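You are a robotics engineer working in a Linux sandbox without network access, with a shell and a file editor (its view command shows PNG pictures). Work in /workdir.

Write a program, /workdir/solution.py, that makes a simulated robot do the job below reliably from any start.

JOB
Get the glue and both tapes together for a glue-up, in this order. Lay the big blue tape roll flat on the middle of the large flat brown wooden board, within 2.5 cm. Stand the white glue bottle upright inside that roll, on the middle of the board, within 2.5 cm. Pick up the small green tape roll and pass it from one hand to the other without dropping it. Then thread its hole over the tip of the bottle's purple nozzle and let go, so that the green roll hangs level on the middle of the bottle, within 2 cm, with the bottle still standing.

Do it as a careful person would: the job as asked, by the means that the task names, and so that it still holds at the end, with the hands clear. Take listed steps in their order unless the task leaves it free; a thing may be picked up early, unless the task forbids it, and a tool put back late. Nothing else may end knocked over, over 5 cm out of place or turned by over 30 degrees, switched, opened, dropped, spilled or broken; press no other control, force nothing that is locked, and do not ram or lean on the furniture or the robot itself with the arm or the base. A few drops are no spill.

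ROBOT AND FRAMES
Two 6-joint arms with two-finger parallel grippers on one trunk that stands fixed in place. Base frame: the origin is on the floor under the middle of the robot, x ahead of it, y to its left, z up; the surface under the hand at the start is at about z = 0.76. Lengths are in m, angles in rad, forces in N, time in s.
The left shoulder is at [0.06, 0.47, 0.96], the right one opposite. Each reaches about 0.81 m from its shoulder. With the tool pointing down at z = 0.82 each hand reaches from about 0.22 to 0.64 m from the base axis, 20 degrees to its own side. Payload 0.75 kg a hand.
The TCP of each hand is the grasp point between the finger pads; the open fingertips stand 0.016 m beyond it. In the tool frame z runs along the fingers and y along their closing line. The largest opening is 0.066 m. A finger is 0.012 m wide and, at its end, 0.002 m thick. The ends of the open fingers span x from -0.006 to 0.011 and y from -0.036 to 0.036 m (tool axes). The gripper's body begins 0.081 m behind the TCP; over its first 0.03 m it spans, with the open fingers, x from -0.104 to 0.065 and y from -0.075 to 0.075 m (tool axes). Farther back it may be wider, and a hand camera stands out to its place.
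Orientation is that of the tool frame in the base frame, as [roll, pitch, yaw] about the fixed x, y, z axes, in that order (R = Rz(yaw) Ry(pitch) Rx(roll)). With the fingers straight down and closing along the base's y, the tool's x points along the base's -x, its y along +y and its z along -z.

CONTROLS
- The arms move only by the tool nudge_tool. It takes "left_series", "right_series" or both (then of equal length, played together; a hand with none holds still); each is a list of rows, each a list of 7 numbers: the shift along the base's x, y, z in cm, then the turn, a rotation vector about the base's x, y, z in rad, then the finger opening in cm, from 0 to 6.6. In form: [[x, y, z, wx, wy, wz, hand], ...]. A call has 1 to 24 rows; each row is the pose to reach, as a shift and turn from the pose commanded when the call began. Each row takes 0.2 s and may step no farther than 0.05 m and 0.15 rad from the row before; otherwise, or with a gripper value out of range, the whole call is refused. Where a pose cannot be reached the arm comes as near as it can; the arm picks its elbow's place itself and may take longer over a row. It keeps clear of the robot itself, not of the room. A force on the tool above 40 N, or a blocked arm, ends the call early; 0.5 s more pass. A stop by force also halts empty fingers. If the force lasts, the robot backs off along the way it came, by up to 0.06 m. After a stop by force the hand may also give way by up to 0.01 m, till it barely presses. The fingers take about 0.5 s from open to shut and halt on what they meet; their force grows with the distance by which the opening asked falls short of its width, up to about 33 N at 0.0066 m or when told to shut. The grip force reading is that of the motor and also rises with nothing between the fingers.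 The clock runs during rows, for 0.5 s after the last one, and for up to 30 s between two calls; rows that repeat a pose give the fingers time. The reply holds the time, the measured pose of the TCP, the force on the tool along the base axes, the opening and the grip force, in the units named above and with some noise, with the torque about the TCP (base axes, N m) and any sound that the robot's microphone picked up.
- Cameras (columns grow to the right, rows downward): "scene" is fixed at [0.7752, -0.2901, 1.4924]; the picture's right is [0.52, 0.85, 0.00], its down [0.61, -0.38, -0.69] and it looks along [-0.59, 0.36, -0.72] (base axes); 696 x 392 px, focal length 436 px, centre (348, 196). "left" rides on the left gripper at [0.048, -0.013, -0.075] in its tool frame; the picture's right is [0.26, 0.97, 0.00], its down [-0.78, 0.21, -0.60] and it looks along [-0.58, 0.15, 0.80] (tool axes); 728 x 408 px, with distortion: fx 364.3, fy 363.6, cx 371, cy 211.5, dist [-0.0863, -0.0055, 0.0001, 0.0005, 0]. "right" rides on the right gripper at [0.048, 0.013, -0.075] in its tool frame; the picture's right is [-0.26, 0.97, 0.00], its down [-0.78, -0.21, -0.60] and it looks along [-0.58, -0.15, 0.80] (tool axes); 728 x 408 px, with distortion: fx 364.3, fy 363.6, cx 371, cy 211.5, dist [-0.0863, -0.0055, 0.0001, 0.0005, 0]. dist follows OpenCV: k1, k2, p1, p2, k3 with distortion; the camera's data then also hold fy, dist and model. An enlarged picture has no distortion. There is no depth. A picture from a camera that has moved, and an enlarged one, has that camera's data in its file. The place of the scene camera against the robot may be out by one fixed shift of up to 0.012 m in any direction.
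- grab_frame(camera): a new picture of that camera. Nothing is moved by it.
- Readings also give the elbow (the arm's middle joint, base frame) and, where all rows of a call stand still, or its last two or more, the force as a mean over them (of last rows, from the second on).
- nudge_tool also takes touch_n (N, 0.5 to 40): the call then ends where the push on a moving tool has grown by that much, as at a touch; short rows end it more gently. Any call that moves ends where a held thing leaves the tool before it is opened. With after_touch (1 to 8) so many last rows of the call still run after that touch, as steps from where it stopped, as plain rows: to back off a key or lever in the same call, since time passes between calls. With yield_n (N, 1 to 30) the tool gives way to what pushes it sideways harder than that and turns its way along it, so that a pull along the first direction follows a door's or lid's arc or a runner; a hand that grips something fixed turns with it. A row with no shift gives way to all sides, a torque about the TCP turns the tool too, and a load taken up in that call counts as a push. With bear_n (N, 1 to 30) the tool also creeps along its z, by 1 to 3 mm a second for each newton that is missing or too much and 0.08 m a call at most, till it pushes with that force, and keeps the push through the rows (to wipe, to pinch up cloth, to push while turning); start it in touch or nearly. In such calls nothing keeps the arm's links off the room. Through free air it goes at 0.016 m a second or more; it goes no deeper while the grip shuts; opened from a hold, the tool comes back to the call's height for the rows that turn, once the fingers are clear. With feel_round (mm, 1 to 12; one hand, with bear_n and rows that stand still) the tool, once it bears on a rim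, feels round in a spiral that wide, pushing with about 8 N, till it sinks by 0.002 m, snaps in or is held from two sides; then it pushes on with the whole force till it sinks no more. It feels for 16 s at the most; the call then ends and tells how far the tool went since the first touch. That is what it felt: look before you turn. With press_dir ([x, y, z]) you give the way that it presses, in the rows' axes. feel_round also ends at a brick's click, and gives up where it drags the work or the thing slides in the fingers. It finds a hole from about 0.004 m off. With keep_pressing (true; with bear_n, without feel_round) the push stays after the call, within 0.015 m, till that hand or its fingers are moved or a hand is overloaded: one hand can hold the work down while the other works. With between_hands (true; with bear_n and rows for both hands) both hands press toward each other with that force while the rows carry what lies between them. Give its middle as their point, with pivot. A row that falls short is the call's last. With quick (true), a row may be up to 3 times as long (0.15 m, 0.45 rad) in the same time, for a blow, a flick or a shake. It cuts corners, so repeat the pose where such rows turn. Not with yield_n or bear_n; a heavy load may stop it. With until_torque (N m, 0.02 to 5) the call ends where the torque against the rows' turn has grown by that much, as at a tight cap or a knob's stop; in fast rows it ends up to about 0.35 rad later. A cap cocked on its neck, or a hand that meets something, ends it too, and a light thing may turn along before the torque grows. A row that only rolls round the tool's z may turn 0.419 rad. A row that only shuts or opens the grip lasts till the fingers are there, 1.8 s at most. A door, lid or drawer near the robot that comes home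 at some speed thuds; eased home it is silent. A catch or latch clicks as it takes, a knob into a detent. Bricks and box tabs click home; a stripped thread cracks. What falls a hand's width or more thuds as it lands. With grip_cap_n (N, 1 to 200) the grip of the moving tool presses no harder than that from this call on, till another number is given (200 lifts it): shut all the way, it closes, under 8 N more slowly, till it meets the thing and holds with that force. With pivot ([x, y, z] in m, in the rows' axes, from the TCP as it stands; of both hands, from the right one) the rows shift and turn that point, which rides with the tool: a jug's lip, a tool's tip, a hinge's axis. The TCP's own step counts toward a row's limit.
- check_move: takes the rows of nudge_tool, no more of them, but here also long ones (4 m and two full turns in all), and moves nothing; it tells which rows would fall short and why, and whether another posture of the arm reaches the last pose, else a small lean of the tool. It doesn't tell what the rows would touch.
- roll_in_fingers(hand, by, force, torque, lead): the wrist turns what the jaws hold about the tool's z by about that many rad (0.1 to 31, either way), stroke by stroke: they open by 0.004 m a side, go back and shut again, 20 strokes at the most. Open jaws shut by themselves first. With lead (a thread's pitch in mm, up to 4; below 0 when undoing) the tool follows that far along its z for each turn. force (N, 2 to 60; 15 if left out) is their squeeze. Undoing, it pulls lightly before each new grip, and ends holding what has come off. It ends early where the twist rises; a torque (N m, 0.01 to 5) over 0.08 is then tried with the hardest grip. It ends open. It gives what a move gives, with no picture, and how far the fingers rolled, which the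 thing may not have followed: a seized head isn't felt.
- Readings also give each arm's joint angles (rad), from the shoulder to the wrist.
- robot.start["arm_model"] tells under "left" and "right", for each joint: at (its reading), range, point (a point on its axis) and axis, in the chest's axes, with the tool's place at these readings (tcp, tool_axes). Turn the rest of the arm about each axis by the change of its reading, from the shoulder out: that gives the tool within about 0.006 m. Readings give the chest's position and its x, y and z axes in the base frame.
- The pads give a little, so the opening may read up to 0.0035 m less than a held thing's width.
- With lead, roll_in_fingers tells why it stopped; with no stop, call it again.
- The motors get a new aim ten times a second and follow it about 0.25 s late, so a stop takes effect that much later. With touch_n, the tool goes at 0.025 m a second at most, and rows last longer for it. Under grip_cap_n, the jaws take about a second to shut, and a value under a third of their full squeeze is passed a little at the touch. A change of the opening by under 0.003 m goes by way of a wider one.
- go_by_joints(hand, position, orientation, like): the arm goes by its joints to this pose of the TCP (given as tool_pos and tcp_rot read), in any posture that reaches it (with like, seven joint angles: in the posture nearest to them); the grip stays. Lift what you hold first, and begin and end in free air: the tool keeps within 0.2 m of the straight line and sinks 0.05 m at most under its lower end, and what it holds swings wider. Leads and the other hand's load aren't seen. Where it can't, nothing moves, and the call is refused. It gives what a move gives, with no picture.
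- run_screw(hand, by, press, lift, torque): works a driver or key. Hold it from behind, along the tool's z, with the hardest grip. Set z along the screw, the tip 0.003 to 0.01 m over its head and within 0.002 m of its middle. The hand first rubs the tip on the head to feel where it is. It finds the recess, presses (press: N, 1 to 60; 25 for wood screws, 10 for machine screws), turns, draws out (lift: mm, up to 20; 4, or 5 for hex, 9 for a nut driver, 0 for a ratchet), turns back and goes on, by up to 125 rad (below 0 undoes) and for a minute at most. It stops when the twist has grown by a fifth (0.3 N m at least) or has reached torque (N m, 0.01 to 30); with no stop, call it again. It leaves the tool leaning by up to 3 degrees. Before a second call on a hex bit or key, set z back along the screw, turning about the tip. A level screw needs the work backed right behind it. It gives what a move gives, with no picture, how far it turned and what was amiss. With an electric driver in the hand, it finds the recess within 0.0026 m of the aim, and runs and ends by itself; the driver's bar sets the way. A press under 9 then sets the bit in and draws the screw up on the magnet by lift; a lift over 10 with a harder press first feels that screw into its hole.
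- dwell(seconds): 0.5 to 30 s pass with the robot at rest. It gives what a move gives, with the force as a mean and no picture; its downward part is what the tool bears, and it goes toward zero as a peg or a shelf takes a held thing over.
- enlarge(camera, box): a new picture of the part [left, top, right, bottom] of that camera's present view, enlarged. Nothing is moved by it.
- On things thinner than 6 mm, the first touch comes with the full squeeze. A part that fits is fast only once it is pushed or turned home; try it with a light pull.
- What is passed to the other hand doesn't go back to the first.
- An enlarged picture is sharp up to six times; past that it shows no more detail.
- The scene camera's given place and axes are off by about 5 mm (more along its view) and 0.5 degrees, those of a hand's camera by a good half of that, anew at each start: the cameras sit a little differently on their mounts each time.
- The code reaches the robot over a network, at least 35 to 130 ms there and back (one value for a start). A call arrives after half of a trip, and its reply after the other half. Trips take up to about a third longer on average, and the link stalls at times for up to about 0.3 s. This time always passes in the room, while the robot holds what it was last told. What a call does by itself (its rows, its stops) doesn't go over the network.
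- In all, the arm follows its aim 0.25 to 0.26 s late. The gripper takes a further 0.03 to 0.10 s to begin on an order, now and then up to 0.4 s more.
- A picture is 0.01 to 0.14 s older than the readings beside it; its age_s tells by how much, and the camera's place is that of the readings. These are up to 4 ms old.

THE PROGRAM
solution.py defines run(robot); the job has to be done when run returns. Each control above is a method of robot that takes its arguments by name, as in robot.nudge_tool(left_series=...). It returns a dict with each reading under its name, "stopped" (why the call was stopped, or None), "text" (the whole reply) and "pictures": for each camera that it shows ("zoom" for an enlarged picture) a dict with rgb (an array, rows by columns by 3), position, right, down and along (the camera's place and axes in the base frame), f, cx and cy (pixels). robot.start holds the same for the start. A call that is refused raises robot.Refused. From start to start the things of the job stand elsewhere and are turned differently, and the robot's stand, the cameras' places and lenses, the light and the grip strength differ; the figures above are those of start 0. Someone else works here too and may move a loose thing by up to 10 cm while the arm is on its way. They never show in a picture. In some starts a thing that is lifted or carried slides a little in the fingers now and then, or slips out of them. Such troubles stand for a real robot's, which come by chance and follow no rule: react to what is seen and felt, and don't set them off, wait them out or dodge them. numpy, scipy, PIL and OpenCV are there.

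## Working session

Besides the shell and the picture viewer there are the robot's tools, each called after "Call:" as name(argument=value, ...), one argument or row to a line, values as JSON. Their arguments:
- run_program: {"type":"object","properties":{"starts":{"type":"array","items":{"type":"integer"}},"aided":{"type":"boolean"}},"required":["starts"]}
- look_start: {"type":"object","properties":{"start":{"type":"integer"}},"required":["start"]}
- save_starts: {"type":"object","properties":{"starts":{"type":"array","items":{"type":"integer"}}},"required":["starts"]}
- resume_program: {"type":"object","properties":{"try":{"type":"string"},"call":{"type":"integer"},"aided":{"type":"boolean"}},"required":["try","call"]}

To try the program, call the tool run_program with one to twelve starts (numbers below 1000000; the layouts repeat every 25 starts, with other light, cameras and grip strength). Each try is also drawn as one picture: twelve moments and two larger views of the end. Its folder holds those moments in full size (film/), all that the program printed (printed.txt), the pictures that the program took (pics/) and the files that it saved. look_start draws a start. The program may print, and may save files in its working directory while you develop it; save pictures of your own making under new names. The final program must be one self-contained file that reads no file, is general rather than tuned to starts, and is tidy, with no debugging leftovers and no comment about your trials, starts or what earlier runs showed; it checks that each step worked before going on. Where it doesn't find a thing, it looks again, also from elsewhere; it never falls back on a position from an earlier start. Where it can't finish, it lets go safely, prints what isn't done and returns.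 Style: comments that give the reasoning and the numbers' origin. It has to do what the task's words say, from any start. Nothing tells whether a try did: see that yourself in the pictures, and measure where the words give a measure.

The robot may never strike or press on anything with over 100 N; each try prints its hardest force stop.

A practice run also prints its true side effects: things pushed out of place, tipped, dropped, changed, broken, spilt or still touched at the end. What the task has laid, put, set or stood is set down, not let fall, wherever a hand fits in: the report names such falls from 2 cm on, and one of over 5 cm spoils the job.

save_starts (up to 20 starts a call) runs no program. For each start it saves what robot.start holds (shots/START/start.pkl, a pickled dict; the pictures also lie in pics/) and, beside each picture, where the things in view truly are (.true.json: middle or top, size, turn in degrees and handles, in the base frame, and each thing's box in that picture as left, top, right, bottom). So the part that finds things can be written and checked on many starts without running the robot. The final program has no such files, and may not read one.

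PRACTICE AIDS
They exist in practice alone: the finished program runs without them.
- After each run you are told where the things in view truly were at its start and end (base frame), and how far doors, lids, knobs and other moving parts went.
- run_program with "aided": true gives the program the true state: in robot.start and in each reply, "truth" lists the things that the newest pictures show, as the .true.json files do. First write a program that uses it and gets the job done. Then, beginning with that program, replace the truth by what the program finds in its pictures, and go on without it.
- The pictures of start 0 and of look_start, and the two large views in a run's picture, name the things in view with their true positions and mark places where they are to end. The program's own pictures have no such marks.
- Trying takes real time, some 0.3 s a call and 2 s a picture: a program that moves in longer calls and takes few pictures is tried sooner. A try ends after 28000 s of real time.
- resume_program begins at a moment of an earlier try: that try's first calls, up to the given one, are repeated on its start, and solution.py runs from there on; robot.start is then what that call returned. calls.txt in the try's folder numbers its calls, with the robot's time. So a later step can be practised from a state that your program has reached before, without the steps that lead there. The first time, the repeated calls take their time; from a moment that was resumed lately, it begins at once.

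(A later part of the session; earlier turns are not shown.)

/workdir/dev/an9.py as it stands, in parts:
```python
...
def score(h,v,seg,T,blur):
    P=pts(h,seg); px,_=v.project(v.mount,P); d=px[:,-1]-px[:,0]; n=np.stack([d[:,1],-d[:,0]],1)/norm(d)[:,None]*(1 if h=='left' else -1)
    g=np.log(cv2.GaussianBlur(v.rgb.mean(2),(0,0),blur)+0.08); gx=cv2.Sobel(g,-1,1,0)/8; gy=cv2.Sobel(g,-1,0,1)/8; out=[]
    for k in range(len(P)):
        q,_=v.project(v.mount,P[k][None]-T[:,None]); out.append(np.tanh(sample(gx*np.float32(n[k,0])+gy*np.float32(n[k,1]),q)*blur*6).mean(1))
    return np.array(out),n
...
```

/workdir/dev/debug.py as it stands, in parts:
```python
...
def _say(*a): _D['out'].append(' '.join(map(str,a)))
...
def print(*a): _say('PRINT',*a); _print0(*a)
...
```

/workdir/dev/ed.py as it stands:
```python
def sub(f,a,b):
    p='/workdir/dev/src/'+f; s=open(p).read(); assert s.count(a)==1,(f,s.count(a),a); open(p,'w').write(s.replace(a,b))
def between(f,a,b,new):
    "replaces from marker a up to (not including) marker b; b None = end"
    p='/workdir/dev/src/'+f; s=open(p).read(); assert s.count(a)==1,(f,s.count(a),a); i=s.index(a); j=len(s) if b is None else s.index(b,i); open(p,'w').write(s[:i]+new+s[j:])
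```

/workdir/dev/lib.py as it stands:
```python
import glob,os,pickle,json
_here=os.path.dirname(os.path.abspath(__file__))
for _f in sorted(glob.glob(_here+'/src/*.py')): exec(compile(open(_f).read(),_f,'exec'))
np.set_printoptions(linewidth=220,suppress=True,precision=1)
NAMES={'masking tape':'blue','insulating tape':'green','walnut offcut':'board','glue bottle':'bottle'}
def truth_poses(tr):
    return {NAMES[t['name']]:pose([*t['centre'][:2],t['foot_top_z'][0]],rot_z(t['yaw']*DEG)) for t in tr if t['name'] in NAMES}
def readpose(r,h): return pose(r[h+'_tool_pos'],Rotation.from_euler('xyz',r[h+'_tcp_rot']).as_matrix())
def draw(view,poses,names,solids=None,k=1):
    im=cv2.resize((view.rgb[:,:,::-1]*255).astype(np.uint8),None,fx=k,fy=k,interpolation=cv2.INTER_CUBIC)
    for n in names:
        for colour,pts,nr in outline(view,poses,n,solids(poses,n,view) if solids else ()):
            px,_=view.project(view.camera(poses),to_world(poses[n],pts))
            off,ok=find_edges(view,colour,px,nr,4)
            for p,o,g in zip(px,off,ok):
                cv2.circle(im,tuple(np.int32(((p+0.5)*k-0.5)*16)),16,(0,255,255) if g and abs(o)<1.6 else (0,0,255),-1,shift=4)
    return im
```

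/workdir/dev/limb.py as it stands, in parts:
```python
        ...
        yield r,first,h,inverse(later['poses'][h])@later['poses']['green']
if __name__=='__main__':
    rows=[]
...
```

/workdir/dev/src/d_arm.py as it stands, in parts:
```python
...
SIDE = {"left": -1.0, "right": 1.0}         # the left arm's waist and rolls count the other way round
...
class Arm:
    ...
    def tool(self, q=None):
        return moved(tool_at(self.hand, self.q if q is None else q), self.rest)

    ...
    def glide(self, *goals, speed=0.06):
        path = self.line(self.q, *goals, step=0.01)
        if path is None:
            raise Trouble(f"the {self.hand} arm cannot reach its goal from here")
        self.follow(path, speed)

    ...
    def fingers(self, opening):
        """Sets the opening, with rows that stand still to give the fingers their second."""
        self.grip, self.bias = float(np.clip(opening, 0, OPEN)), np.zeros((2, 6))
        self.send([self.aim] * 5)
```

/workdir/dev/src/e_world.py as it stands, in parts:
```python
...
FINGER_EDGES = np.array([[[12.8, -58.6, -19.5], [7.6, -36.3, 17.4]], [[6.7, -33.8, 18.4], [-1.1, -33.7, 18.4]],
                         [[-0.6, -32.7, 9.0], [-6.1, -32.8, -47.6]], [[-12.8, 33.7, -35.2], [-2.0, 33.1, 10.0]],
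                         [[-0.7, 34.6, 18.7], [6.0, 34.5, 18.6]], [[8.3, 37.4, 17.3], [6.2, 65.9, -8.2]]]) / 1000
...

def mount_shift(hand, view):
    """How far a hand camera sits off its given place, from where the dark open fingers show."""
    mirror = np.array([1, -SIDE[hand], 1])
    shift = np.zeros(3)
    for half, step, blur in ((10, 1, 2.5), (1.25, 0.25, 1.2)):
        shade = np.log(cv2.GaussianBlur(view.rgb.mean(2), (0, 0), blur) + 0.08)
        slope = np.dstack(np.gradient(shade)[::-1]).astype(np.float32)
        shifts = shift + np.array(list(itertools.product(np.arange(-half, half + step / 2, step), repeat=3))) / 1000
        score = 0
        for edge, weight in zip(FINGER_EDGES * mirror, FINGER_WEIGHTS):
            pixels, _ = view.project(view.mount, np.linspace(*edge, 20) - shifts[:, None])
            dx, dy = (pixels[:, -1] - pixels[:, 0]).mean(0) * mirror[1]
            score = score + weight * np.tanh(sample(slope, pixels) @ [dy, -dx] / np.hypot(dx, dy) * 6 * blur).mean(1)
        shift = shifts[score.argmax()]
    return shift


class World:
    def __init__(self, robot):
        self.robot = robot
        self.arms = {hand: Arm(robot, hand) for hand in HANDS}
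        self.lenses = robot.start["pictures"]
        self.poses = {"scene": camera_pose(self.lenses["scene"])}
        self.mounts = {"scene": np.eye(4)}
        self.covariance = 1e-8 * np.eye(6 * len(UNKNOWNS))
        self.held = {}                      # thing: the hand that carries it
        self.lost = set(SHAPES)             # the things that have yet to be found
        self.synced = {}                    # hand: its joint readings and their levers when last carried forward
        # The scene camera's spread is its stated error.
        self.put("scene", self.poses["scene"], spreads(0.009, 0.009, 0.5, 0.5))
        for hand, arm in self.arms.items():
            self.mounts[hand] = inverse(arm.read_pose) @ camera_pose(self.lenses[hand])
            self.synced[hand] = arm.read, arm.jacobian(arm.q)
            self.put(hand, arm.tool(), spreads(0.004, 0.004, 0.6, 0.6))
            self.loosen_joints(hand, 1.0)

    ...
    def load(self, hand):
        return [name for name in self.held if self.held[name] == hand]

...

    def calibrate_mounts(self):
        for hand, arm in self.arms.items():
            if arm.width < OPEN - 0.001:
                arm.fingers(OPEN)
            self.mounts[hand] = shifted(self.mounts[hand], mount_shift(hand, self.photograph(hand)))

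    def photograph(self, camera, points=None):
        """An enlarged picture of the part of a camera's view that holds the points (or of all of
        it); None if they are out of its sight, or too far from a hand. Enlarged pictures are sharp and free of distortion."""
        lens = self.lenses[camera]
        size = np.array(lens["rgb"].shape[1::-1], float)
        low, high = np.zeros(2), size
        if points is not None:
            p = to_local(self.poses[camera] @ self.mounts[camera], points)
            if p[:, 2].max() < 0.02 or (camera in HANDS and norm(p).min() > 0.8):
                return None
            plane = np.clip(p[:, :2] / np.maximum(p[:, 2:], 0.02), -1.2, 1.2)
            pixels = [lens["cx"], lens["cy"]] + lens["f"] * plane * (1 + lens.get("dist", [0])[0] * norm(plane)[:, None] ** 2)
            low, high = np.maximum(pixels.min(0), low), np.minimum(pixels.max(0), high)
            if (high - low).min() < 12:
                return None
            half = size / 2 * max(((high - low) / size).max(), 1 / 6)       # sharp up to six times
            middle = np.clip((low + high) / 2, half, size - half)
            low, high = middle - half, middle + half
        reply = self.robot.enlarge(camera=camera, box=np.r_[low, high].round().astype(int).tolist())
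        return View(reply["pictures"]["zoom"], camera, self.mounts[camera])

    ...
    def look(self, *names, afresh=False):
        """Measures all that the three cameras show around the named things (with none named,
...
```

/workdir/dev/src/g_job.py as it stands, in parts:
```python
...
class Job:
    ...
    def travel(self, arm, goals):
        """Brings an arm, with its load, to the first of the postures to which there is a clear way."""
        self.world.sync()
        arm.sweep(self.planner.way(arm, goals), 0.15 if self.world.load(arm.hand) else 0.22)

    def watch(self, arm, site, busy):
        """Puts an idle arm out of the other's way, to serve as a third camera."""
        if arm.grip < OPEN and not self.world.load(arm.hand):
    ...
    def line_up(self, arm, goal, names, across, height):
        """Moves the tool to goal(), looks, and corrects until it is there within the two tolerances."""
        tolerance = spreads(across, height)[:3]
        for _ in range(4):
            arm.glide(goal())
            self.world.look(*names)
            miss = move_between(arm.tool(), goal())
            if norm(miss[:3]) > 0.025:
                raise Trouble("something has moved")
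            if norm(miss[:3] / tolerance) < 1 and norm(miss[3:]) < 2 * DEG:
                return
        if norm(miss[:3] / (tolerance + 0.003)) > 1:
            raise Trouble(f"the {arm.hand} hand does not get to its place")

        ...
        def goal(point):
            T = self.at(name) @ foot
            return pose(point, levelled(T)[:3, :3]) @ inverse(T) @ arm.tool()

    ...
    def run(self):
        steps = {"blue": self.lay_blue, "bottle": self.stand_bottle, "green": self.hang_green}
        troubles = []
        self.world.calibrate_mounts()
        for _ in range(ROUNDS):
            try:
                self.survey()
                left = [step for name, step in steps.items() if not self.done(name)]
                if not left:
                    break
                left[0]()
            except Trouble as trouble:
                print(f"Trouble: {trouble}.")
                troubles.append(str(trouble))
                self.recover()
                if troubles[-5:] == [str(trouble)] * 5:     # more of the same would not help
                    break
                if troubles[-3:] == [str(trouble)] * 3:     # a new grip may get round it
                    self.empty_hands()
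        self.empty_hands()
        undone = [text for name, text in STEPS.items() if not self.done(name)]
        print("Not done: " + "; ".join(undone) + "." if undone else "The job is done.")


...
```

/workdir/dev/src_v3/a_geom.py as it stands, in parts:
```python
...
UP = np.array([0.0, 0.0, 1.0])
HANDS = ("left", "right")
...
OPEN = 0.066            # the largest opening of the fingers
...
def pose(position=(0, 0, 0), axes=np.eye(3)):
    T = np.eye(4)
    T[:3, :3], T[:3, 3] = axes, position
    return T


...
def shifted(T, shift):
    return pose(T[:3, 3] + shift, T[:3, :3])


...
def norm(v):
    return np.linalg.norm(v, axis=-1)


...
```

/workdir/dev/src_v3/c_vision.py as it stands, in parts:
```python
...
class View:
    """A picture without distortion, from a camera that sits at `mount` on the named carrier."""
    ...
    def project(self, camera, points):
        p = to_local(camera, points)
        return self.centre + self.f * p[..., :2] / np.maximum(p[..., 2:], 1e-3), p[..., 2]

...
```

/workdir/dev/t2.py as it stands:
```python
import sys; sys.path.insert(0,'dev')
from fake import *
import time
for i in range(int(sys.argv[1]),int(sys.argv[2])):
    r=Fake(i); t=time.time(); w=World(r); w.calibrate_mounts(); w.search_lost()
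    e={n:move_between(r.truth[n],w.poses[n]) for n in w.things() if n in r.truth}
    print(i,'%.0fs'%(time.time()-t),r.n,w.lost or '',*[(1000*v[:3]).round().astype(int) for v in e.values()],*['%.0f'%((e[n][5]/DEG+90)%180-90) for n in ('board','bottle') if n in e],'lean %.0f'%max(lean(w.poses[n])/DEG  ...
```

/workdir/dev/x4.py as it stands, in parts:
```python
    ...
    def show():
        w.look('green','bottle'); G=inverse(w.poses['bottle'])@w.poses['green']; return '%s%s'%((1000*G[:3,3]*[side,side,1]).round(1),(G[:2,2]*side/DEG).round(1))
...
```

View /workdir/runs/025_start107/film.png

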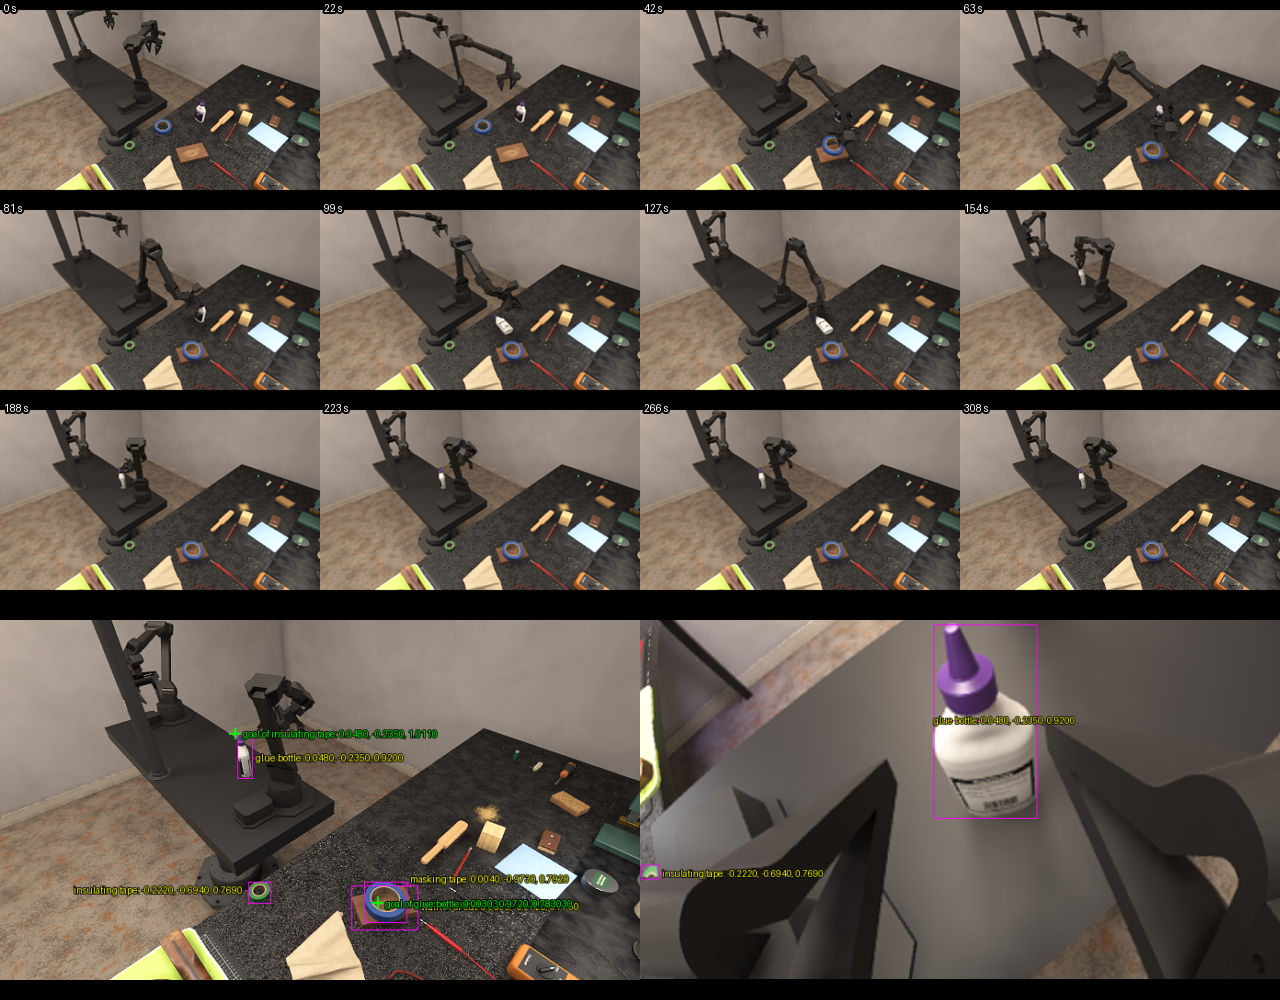

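```bash
cd /workdir && cut -c1-260 runs/025_start124/trace.txt | sed -n '/^take right green/,$p' | grep -v "^left_\|^chest\|^l$" | head -64
```

```text
take right green tilt 0 q[0.69, 0.27, 1.87, 0.0, 1.01, -0.01] c131
   anchor right [ 0. -7.  0.  0.  0.  0.]
  look 40 c136 t142 s.gre=201/243 l.gre=250/255 r.gre=251/255 | gre[ 1.5 -0.4  0.9] lean 0.1/0 | l[ 0.5 -1.8  1.4 -0.6  0.3  0.3] r[ 0.7  5.4 -1.  -0.1  0.4 -0.1] | 
  look 41 c140 t145 s.gre=102/112 l.gre=217/226 r.gre=232/240 | gre[ 1.6 -0.4  0.9] lean 0.1/0 |  | 
   glide miss [-0.5 -0.4  3.8  0.4 -1.3 -1.9]
  look 42 c145 t150 s.gre=66/75 l.gre=186/206 r.gre=188/195 | gre[ 1.6 -0.4  0.9] lean 0.1/0 |  | 
   glide miss [-0.2 -0.   4.2  3.5  0.1  8.6]
  look 43 c149 t152 s.gre=64/72 l.gre=186/206 r.gre=188/195 | gre[ 1.7 -0.4  0.9] lean 0.1/0 |  | 
   glide miss [ 0.2 -0.2  4.3 -0.6 -3.6  7.9]
  look 44 c153 t153 s.gre=63/71 l.gre=183/205 r.gre=191/197 | gre[ 1.7 -0.4  0.9] lean 0.1/0 |  | 
   glide miss [ 0.2  0.2  4.1 -1.2 -2.2 12.8]
  look 45 c157 t155 s.gre=61/69 l.gre=183/205 r.gre=190/196 | gre[ 1.8 -0.5  0.9] lean 0.1/0 |  | 
   STOP nudge_tool stopped in row 1 (right hand): the force on the tool passed its limit at 40 N (the readings are from after the stop); the commanded pose is now the measured one | t: 156.4
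PRINT Trouble: the right arm stopped: stopped in row 1 (right hand): the force on the tool passed its limit at 40 N (the readings are from after the stop); the commanded pose is now the measured one.
  look 46 c165 t165 s.blu=178/186 s.gre=68/85 s.boa=94/101 s.bot=56/78 l.blu=109/128 l.gre=83/106 l.boa=75/84 r.blu=0/1 r.gre=185/194 r.boa=0/2 | blu[-0.5  0.5 -0.6] lean 0.0/0 | l[ 1.1  0.7 -1.  -0.3  0.  -0.3] | 
watch left c165
   anchor left [ 1. -1.  3.  3. -2.  5.]
take right green tilt 0 q[0.68, 0.25, 1.9, 0.0, 0.99, 0.02] c167
   anchor right [ 2. -4. -0.  3.  0.  0.]
  look 47 c173 t173 s.gre=231/245 l.gre=252/255 r.gre=259/264 | gre[ 1.6 -0.4  0.8] lean 0.1/0 |  | 
   glide miss [-0.4 -0.7  1.9  4.7 -1.8  1. ]
  look 48 c177 t176 s.gre=115/122 l.gre=217/228 r.gre=231/239 | gre[ 1.6 -0.3  0.8] lean 0.1/0 |  | 
   glide miss [ 0.2 -0.1  3.8  0.7  0.5  4.1]
  look 49 c182 t180 s.gre=71/80 l.gre=185/206 r.gre=187/196 | gre[ 1.6 -0.3  0.8] lean 0.1/0 |  | 
   glide miss [ 0.2  0.1  4.1  0.1 -2.3  7.5]
  look 50 c186 t182 s.gre=71/79 l.gre=188/206 r.gre=187/196 | gre[ 1.7 -0.3  0.8] lean 0.1/0 |  | 
   glide miss [-0.1  0.1  4.2  1.1 -3.2 11. ]
  look 51 c190 t184 s.gre=71/80 l.gre=185/206 r.gre=187/196 | gre[ 1.7 -0.3  0.8] lean 0.1/0 |  | 
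   glide miss [ 0.1  0.3  4.2  3.1 -3.5  6.9]
  look 52 c194 t186 s.gre=71/81 l.gre=186/206 r.gre=188/197 | gre[ 1.7 -0.2  0.8] lean 0.2/0 |  | 
   STOP nudge_tool stopped in row 1 (right hand): the force on the tool passed its limit at 40 N (the readings are from after the stop); the commanded pose is now the measured one | t: 187.1
PRINT Trouble: the right arm stopped: stopped in row 1 (right hand): the force on the tool passed its limit at 40 N (the readings are from after the stop); the commanded pose is now the measured one.
  look 53 c202 t196 s.blu=177/186 s.gre=73/91 s.boa=96/101 s.bot=57/79 l.blu=114/132 l.gre=79/106 l.boa=83/90 r.blu=0/4 r.gre=190/197 r.boa=0/1 | blu[-0.5  0.4 -0.6] lean 0.0/0 | l[-0.2  0.3 -0.5  0.2  0.2  0.2] | 
watch left c202
take right green tilt 0 q[0.67, 0.25, 1.9, 0.01, 0.99, 0.01] c204
   anchor right [ 3. -1. -6.  1.  7.  7.]
  look 54 c210 t204 s.gre=233/251 l.gre=249/254 r.gre=255/260 | gre[ 2.1 -0.4  0.7] lean 0.1/0 |  | 
  look 55 c214 t207 s.gre=111/116 l.gre=214/226 r.gre=228/240 | gre[ 2.2 -0.3  0.7] lean 0.1/0 |  | 
   glide miss [ 0.6  0.7  3.9 -1.7 -1.8 -5.9]
  look 56 c219 t211 s.gre=71/80 l.gre=184/205 r.gre=190/198 | gre[ 2.2 -0.3  0.7] lean 0.1/0 |  | 
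   glide miss [ 0.6  0.7  4.1  2.4 -0.4 -2.7]
  look 57 c223 t213 s.gre=71/81 l.gre=184/205 r.gre=190/198 | gre[ 2.3 -0.3  0.7] lean 0.1/0 |  | 
   glide miss [ 0.6  0.6  4.3  3.9 -1.3 -1.4]
  look 58 c227 t214 s.gre=72/81 l.gre=186/205 r.gre=190/198 | gre[ 2.3 -0.3  0.7] lean 0.1/0 |  | 
   glide miss [ 0.6  0.5  4.1  4.4 -2.3 -0.3]
  look 59 c231 t216 s.gre=72/81 l.gre=187/205 r.gre=190/198 | gre[ 2.3 -0.4  0.7] lean 0.1/0 |  | 
   STOP nudge_tool stopped in row 1 (right hand): the force on the tool passed its limit at 40 N (the readings are from after the stop); the commanded pose is now the measured one | t: 217.8
PRINT Trouble: the right arm stopped: stopped in row 1 (right hand): the force on the tool passed its limit at 40 N (the readings are from after the stop); the commanded pose is now the measured one.
  look 60 c239 t227 s.blu=178/186 s.gre=82/92 s.boa=96/101 s.bot=56/78 l.blu=117/130 l.gre=76/104 l.boa=81/88 r.blu=0/2 r.gre=187/194 r.boa=0/2 | blu[-0.5  0.5 -0.6] lean 0.1/0 |  | 
watch left c239
take right green tilt 0 q[0.65, 0.25, 1.9, 0.01, 0.99, 0.01] c241
   anchor right [ 1.  1. -8. -2.  5.  2.]
  look 61 c247 t234 s.gre=238/251 l.gre=248/254 r.gre=255/257 | gre[ 1.7 -0.3  0.8] lean 0.1/0 |  | 
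  look 62 c251 t237 s.gre=114/121 l.gre=211/226 r.gre=231/241 | gre[ 1.7 -0.2  0.8] lean 0.2/0 |  | 
   glide miss [-1.3 -0.1  3.8  1.6  1.2  2.2]
  look 63 c256 t242 s.gre=77/85 l.gre=185/204 r.gre=189/197 | gre[ 1.7 -0.3  0.8] lean 0.2/0 |  | 
   glide miss [ -0.3   0.1   4.2  -0.   -2.  -10.1]
  look 64 c260 t243 s.gre=80/85 l.gre=186/205 r.gre=191/197 | gre[ 1.8 -0.3  0.8] lean 0.2/0 |  | 
   glide miss [-0.4 -0.2  4.2  2.4 -1.1 -6.5]
  look 65 c264 t245 s.gre=78/86 l.gre=187/205 r.gre=190/197 | gre[ 1.8 -0.3  0.7] lean 0.2/0 |  | 
   glide miss [-0.2 -0.1  4.1  0.4 -2.8 -7.4]
  look 66 c268 t247 s.gre=78/84 l.gre=186/205 r.gre=190/197 | gre[ 1.8 -0.3  0.7] lean 0.2/0 |  | 
  look 67 c273 t252 s.gre=80/90 l.gre=195/207 r.gre=162/166 | gre[1.2 0.1 0.4] lean 1.7/2 |  | grip[ 11. -17.  24.] w13.4
hand_over  c273
```

View /workdir/runs/025_start124/look045.jpg

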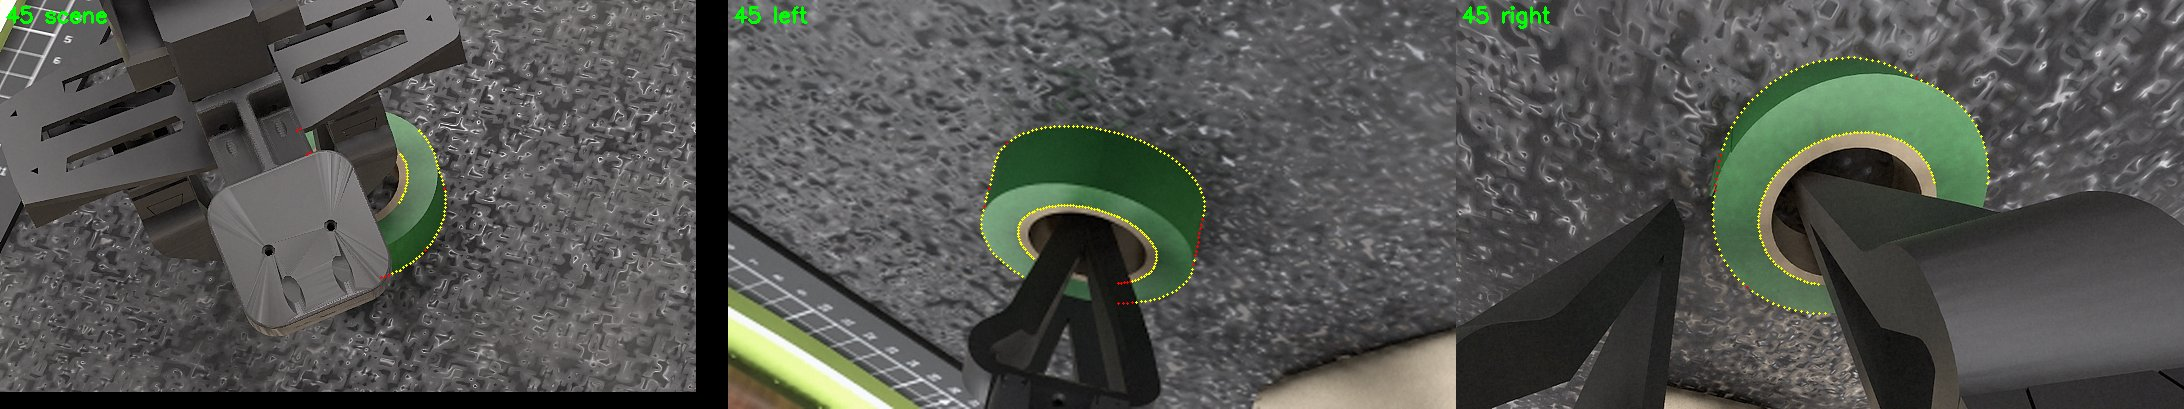

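```bash
cd /workdir && cat > dev/q5.py <<'E'
from lib import *
out=[]
for r in sorted(sum([glob.glob('/workdir/runs/%03d_*'%a) for a in (18,20,21,22,23,24,25)],[])):
    try: L=pickle.load(open(r+'/log.pkl','rb'))
    except: continue
    m=[1000*(L[0]['mounts'][h][:3,3]-[0.048,0.013*SIDE[h],-0.075]) for h in HANDS]
    out.append(np.r_[m[0],m[1]])
    if np.abs(out[-1]).max()>5.5 or 'start124' in r: print(r.split('/')[-1],out[-1])
out=np.array(out); print(len(out),out.mean(0),out.std(0))
E
cd dev && python3 q5.py; ls ../runs/025_start124/pics | head -8; grep -n "" ../runs/025_start124/calls.txt | sed -n '157,161p' | cut -c1-300
```

```text
018_start12 [-0.9  4.1  5.7 -5.2  2.1 -0. ]
021_start100 [ 4.7 -4.6 -5.7  1.9 -4.4 -1.1]
021_start103 [-4.7  1.8  4.9  2.5 -0.3  6.4]
021_start104 [ 1.9 -1.5 -7.5 -0.7 -1.1  4.6]
021_start106 [-1.2  0.3  2.3 -1.6 -1.8  6.2]
022_start104 [ 1.9 -1.5 -7.5 -0.7 -1.1  4.6]
023_start104 [ 1.9 -1.5 -7.5 -0.7 -1.1  4.6]
023_start119 [-3.1  3.5  6.2  1.4 -0.8 -0.4]
023_start120 [ 2.3  3.1 -2.1  0.8 -0.9 -6.5]
024_start211 [ 1.8  2.9 -6.8 -1.6 -0.3 -0.9]
025_start103 [-4.7  1.8  4.9  2.5 -0.3  6.6]
025_start104 [ 1.9 -1.5 -7.5 -0.7 -1.1  4.6]
025_start119 [-3.1  3.5  6.2  1.4 -0.8 -0.1]
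025_start124 [-4.1  0.8  5.7 -0.3 -1.2  7.6]
72 [ 0.3  0.4 -0.1  0.2 -0.4  0.7] [2.4 1.9 3.2 2.  1.6 3.1]
000_left.json
000_left.png
000_right.json
000_right.png
000_scene.json
000_scene.png
001_zoom.json
001_zoom.png
157:157 155.2 s enlarge
158:158 156.4 s nudge_tool
159:159 157.9 s dwell
160:160 159.5 s dwell
161:161 161.3 s nudge_tool
```

```bash
cd /workdir && cat > dev/q6.py <<'E'
from lib import *
def calib_view(run,hand):
    f='/workdir/runs/%s/pics/%03d_zoom'%(run,1+HANDS.index(hand)); j=json.load(open(f+'.json')); j['rgb']=cv2.imread(f+'.png')[:,:,::-1]
    L=pickle.load(open('/workdir/runs/%s/log.pkl'%run,'rb'))[0]
    return j,L
if __name__=='__main__':
  ims=[]
  for run,hand in (('025_start124','right'),('025_start104','left'),('024_start211','left'),('023_start120','right')):
    j,L=calib_view(run,hand); M=L['mounts'][hand]; v=View(j,hand,M); M0=pose([0.048,0.013*SIDE[hand],-0.075],M[:3,:3])
    im=cv2.resize(np.uint8(255*v.rgb[:,:,::-1]**0.6),None,fx=1.3,fy=1.3,interpolation=cv2.INTER_CUBIC)
    for mount,c in ((M,(0,255,0)),(M0,(0,0,255))):
        for e in FINGER_EDGES*[1,-SIDE[hand],1]:
            p,_=v.project(mount,np.linspace(*e,14))
            for q in p: cv2.circle(im,tuple(np.int32(((q+.5)*1.3-.5)*16)),16,c,-1,shift=4)
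    ims.append(im)
  cv2.imwrite('t.png',np.vstack([np.hstack(ims[:2]),np.hstack(ims[2:])]))
E
cd dev && python3 q6.py
```

```text
(no output)
```

View /workdir/dev/t.png

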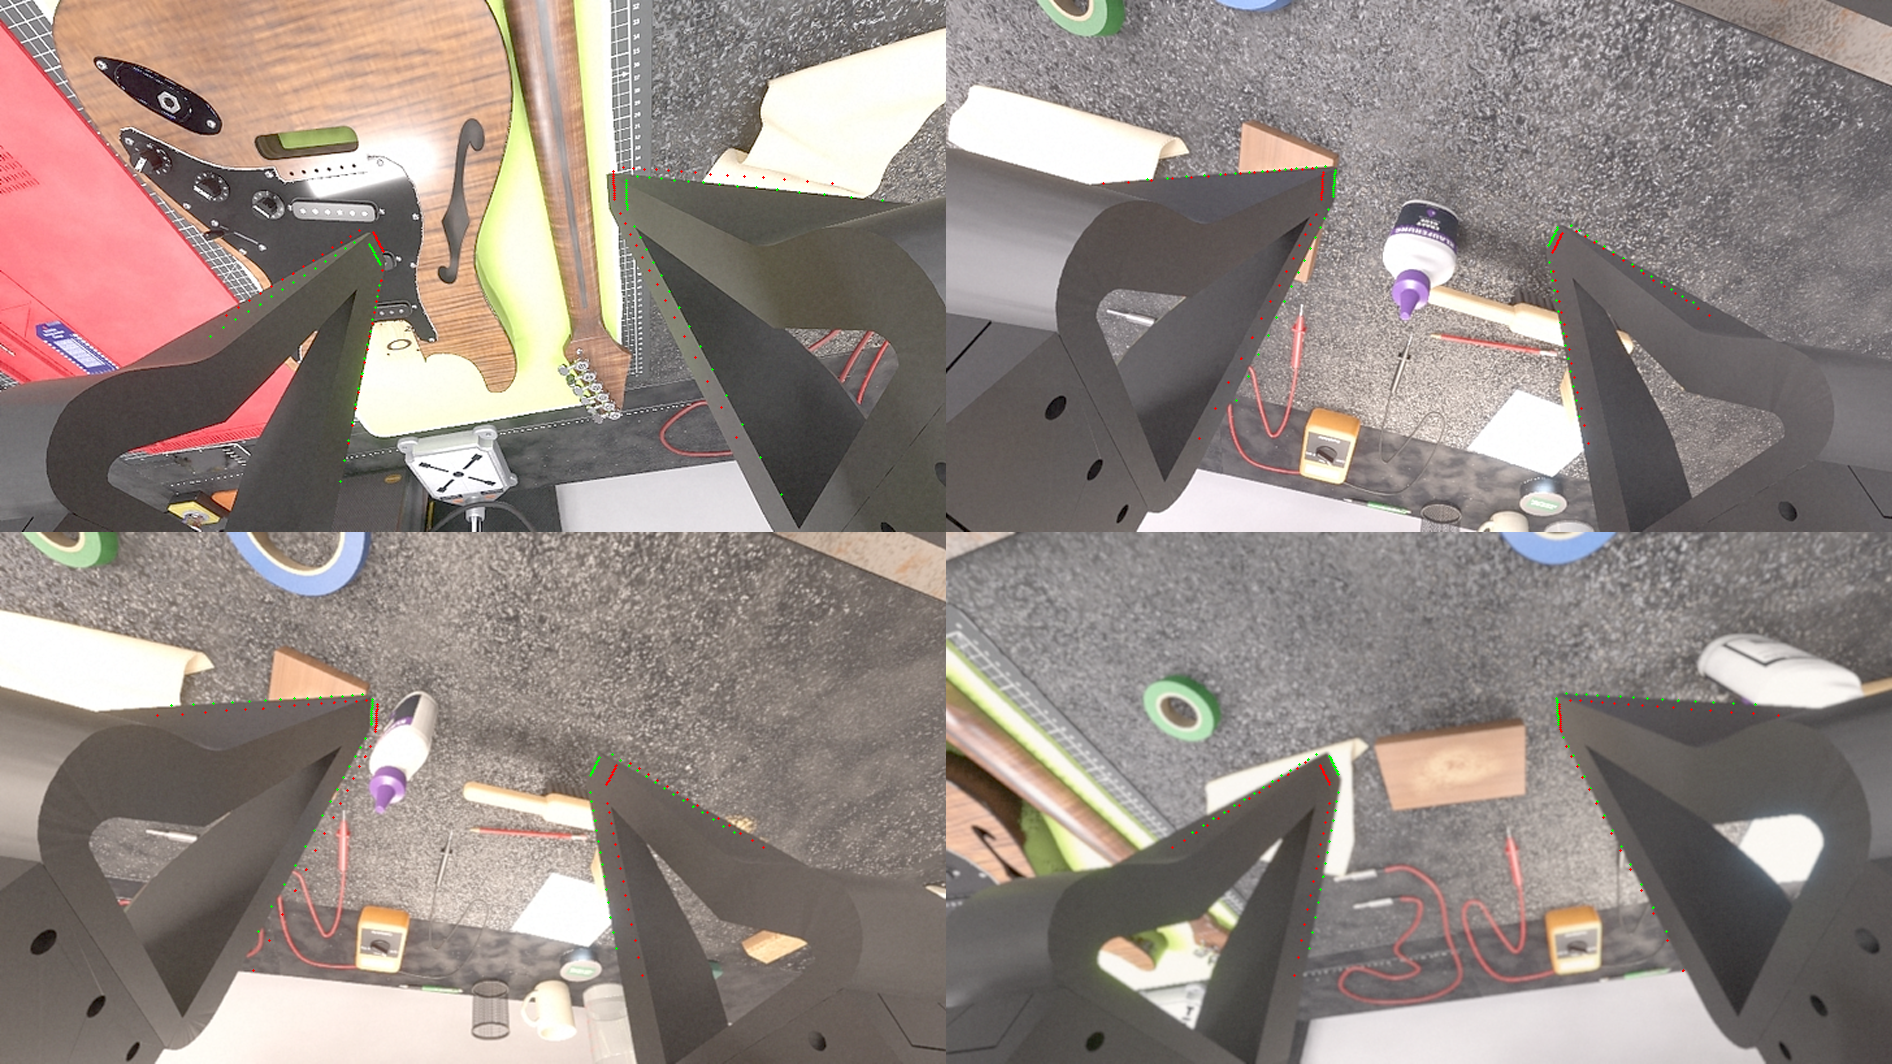

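```bash
cd /workdir && cat > /tmp/e.py <<'E'
import sys; sys.path.insert(0,'/workdir/dev')
from ed import *
between('e_world.py','def mount_shift(','        slope = np.dstack','''def mount_shift(hand, mount, views):
    """How far a hand camera sits off its given mount, from where the dark open fingers show.
    In the mean of views from different places the fingers stay sharp while the room fades."""
    mirror = np.array([1, -SIDE[hand], 1])
    shift = np.zeros(3)
    for half, step, blur in ((10, 1, 2.5), (1.25, 0.25, 1.2)):
        shade = np.log(cv2.GaussianBlur(np.mean([view.rgb for view in views], (0, 3)), (0, 0), blur) + 0.08)
''')
sub('e_world.py','pixels, _ = view.project(view.mount, np.linspace','pixels, _ = views[0].project(mount, np.linspace')
sub('e_world.py','''        shift = shifts[score.argmax()]
''','''        # The stated error is about 3 mm; of two fits that are nearly as good, the nearer one is taken.
        shift = shifts[(score - 0.05 * (norm(shifts) / 0.003) ** 2).argmax()]
''')
between('e_world.py','    def calibrate_mounts','    def photograph','''    def calibrate_mount(self, hand):
        """Adds a view of the open fingers to those that tell how a hand's camera sits."""
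        self.finger_views[hand].append(self.photograph(hand))
        given = self.finger_views[hand][0].mount
        self.mounts[hand] = shifted(given, mount_shift(hand, given, self.finger_views[hand]))

''')
sub('e_world.py','''        self.covariance = 1e-8''','''        self.finger_views = {hand: [] for hand in HANDS}
        self.covariance = 1e-8''')
sub('g_job.py','''0.15 if self.world.load(arm.hand) else 0.22)
''','''0.15 if self.world.load(arm.hand) else 0.22)
        if arm.width > OPEN - 0.001:
            self.world.calibrate_mount(arm.hand)
''')
sub('g_job.py','''        self.world.calibrate_mounts()
''','''        for hand, arm in self.arms.items():
            if arm.width < OPEN - 0.001:
                arm.fingers(OPEN)
            self.world.calibrate_mount(hand)
''')
sub('g_job.py','''            arm.glide(goal())
            self.world.look(*names)
''','''            z = arm.tool()[2, 3]
            arm.glide(goal())
            sunk = z - arm.tool()[2, 3]
            self.world.look(*names)
''')
sub('g_job.py','''                return
        if norm(miss[:3] / (tolerance''','''                return
            if miss[2] < -0.003 and abs(sunk) < 0.0007:     # it bears on something; more would only press
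                arm.glide(shifted(arm.tool(), UP * 0.002))
                break
        if norm(miss[:3] / (tolerance''')
E
python3 /tmp/e.py; cat >> dev/debug.py <<'E'
_cm0=World.calibrate_mount
def _cm(self,hand):
    _cm0(self,hand); v=self.finger_views[hand]; g=v[0].mount
    _say('   mount',hand,len(v),'all',(1000*(self.mounts[hand]-g)[:3,3]).round(2).tolist(),'one',(1000*mount_shift(hand,g,v[-1:])).round(2).tolist())
    cv2.imwrite('fingers_%s_%d.png'%(hand,len(v)),np.uint8(255*v[-1].rgb[:,:,::-1]+.5))
World.calibrate_mount=_cm
E
cat > dev/q7.py <<'E'
from q6 import *
import time
for run,hand in (('025_start124','right'),('025_start104','left'),('024_start211','left'),('023_start120','right'),('025_start124','left'),('025_start103','right')):
    j,L=calib_view(run,hand); M=L['mounts'][hand]; M0=pose([0.048,0.013*SIDE[hand],-0.075],M[:3,:3]); v=View(j,hand,M0); t=time.time()
    print(run,hand,1000*(M-M0)[:3,3],1000*mount_shift(hand,M0,[v]),round(time.time()-t,2))
E
cd dev; python3 q7.py; grep -n "calibrate_mounts" *.py src/*.py
```

```text
025_start124 right [-0.3 -1.2  7.6] [ 0.  -1.2  6.5] 0.11
025_start104 left [ 1.9 -1.5 -7.5] [ 2.  -1.5 -7. ] 0.09
024_start211 left [ 1.8  2.9 -6.8] [ 1.8  3.  -6.2] 0.09
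023_start120 right [ 0.8 -0.9 -6.5] [ 0.8 -0.8 -6.2] 0.09
025_start124 left [-4.1  0.8  5.7] [-4.   0.8  5.5] 0.09
025_start103 right [ 2.5 -0.3  6.6] [ 2.5 -0.2  6.5] 0.09
t2.py:5:    r=Fake(i); t=time.time(); w=World(r); w.calibrate_mounts(); w.search_lost()
t3.py:18:    r=Fake(i); w=World(r); w.calibrate_mounts()
```

```bash
cd /workdir && cat > /tmp/e.py <<'E'
import sys; sys.path.insert(0,'/workdir/dev')
from ed import *
sub('e_world.py','''        # The stated error is about 3 mm; of two fits that are nearly as good, the nearer one is taken.
        shift = shifts[(score - 0.05 * (norm(shifts) / 0.003) ** 2).argmax()]
''','''        shift = shifts[score.argmax()]
''')
E
python3 /tmp/e.py; sed -i 's/w.calibrate_mounts()/[w.calibrate_mount(h) for h in HANDS]/' dev/t2.py dev/t3.py; python3 dev/build.py debug
```

```text
1794 lines
```

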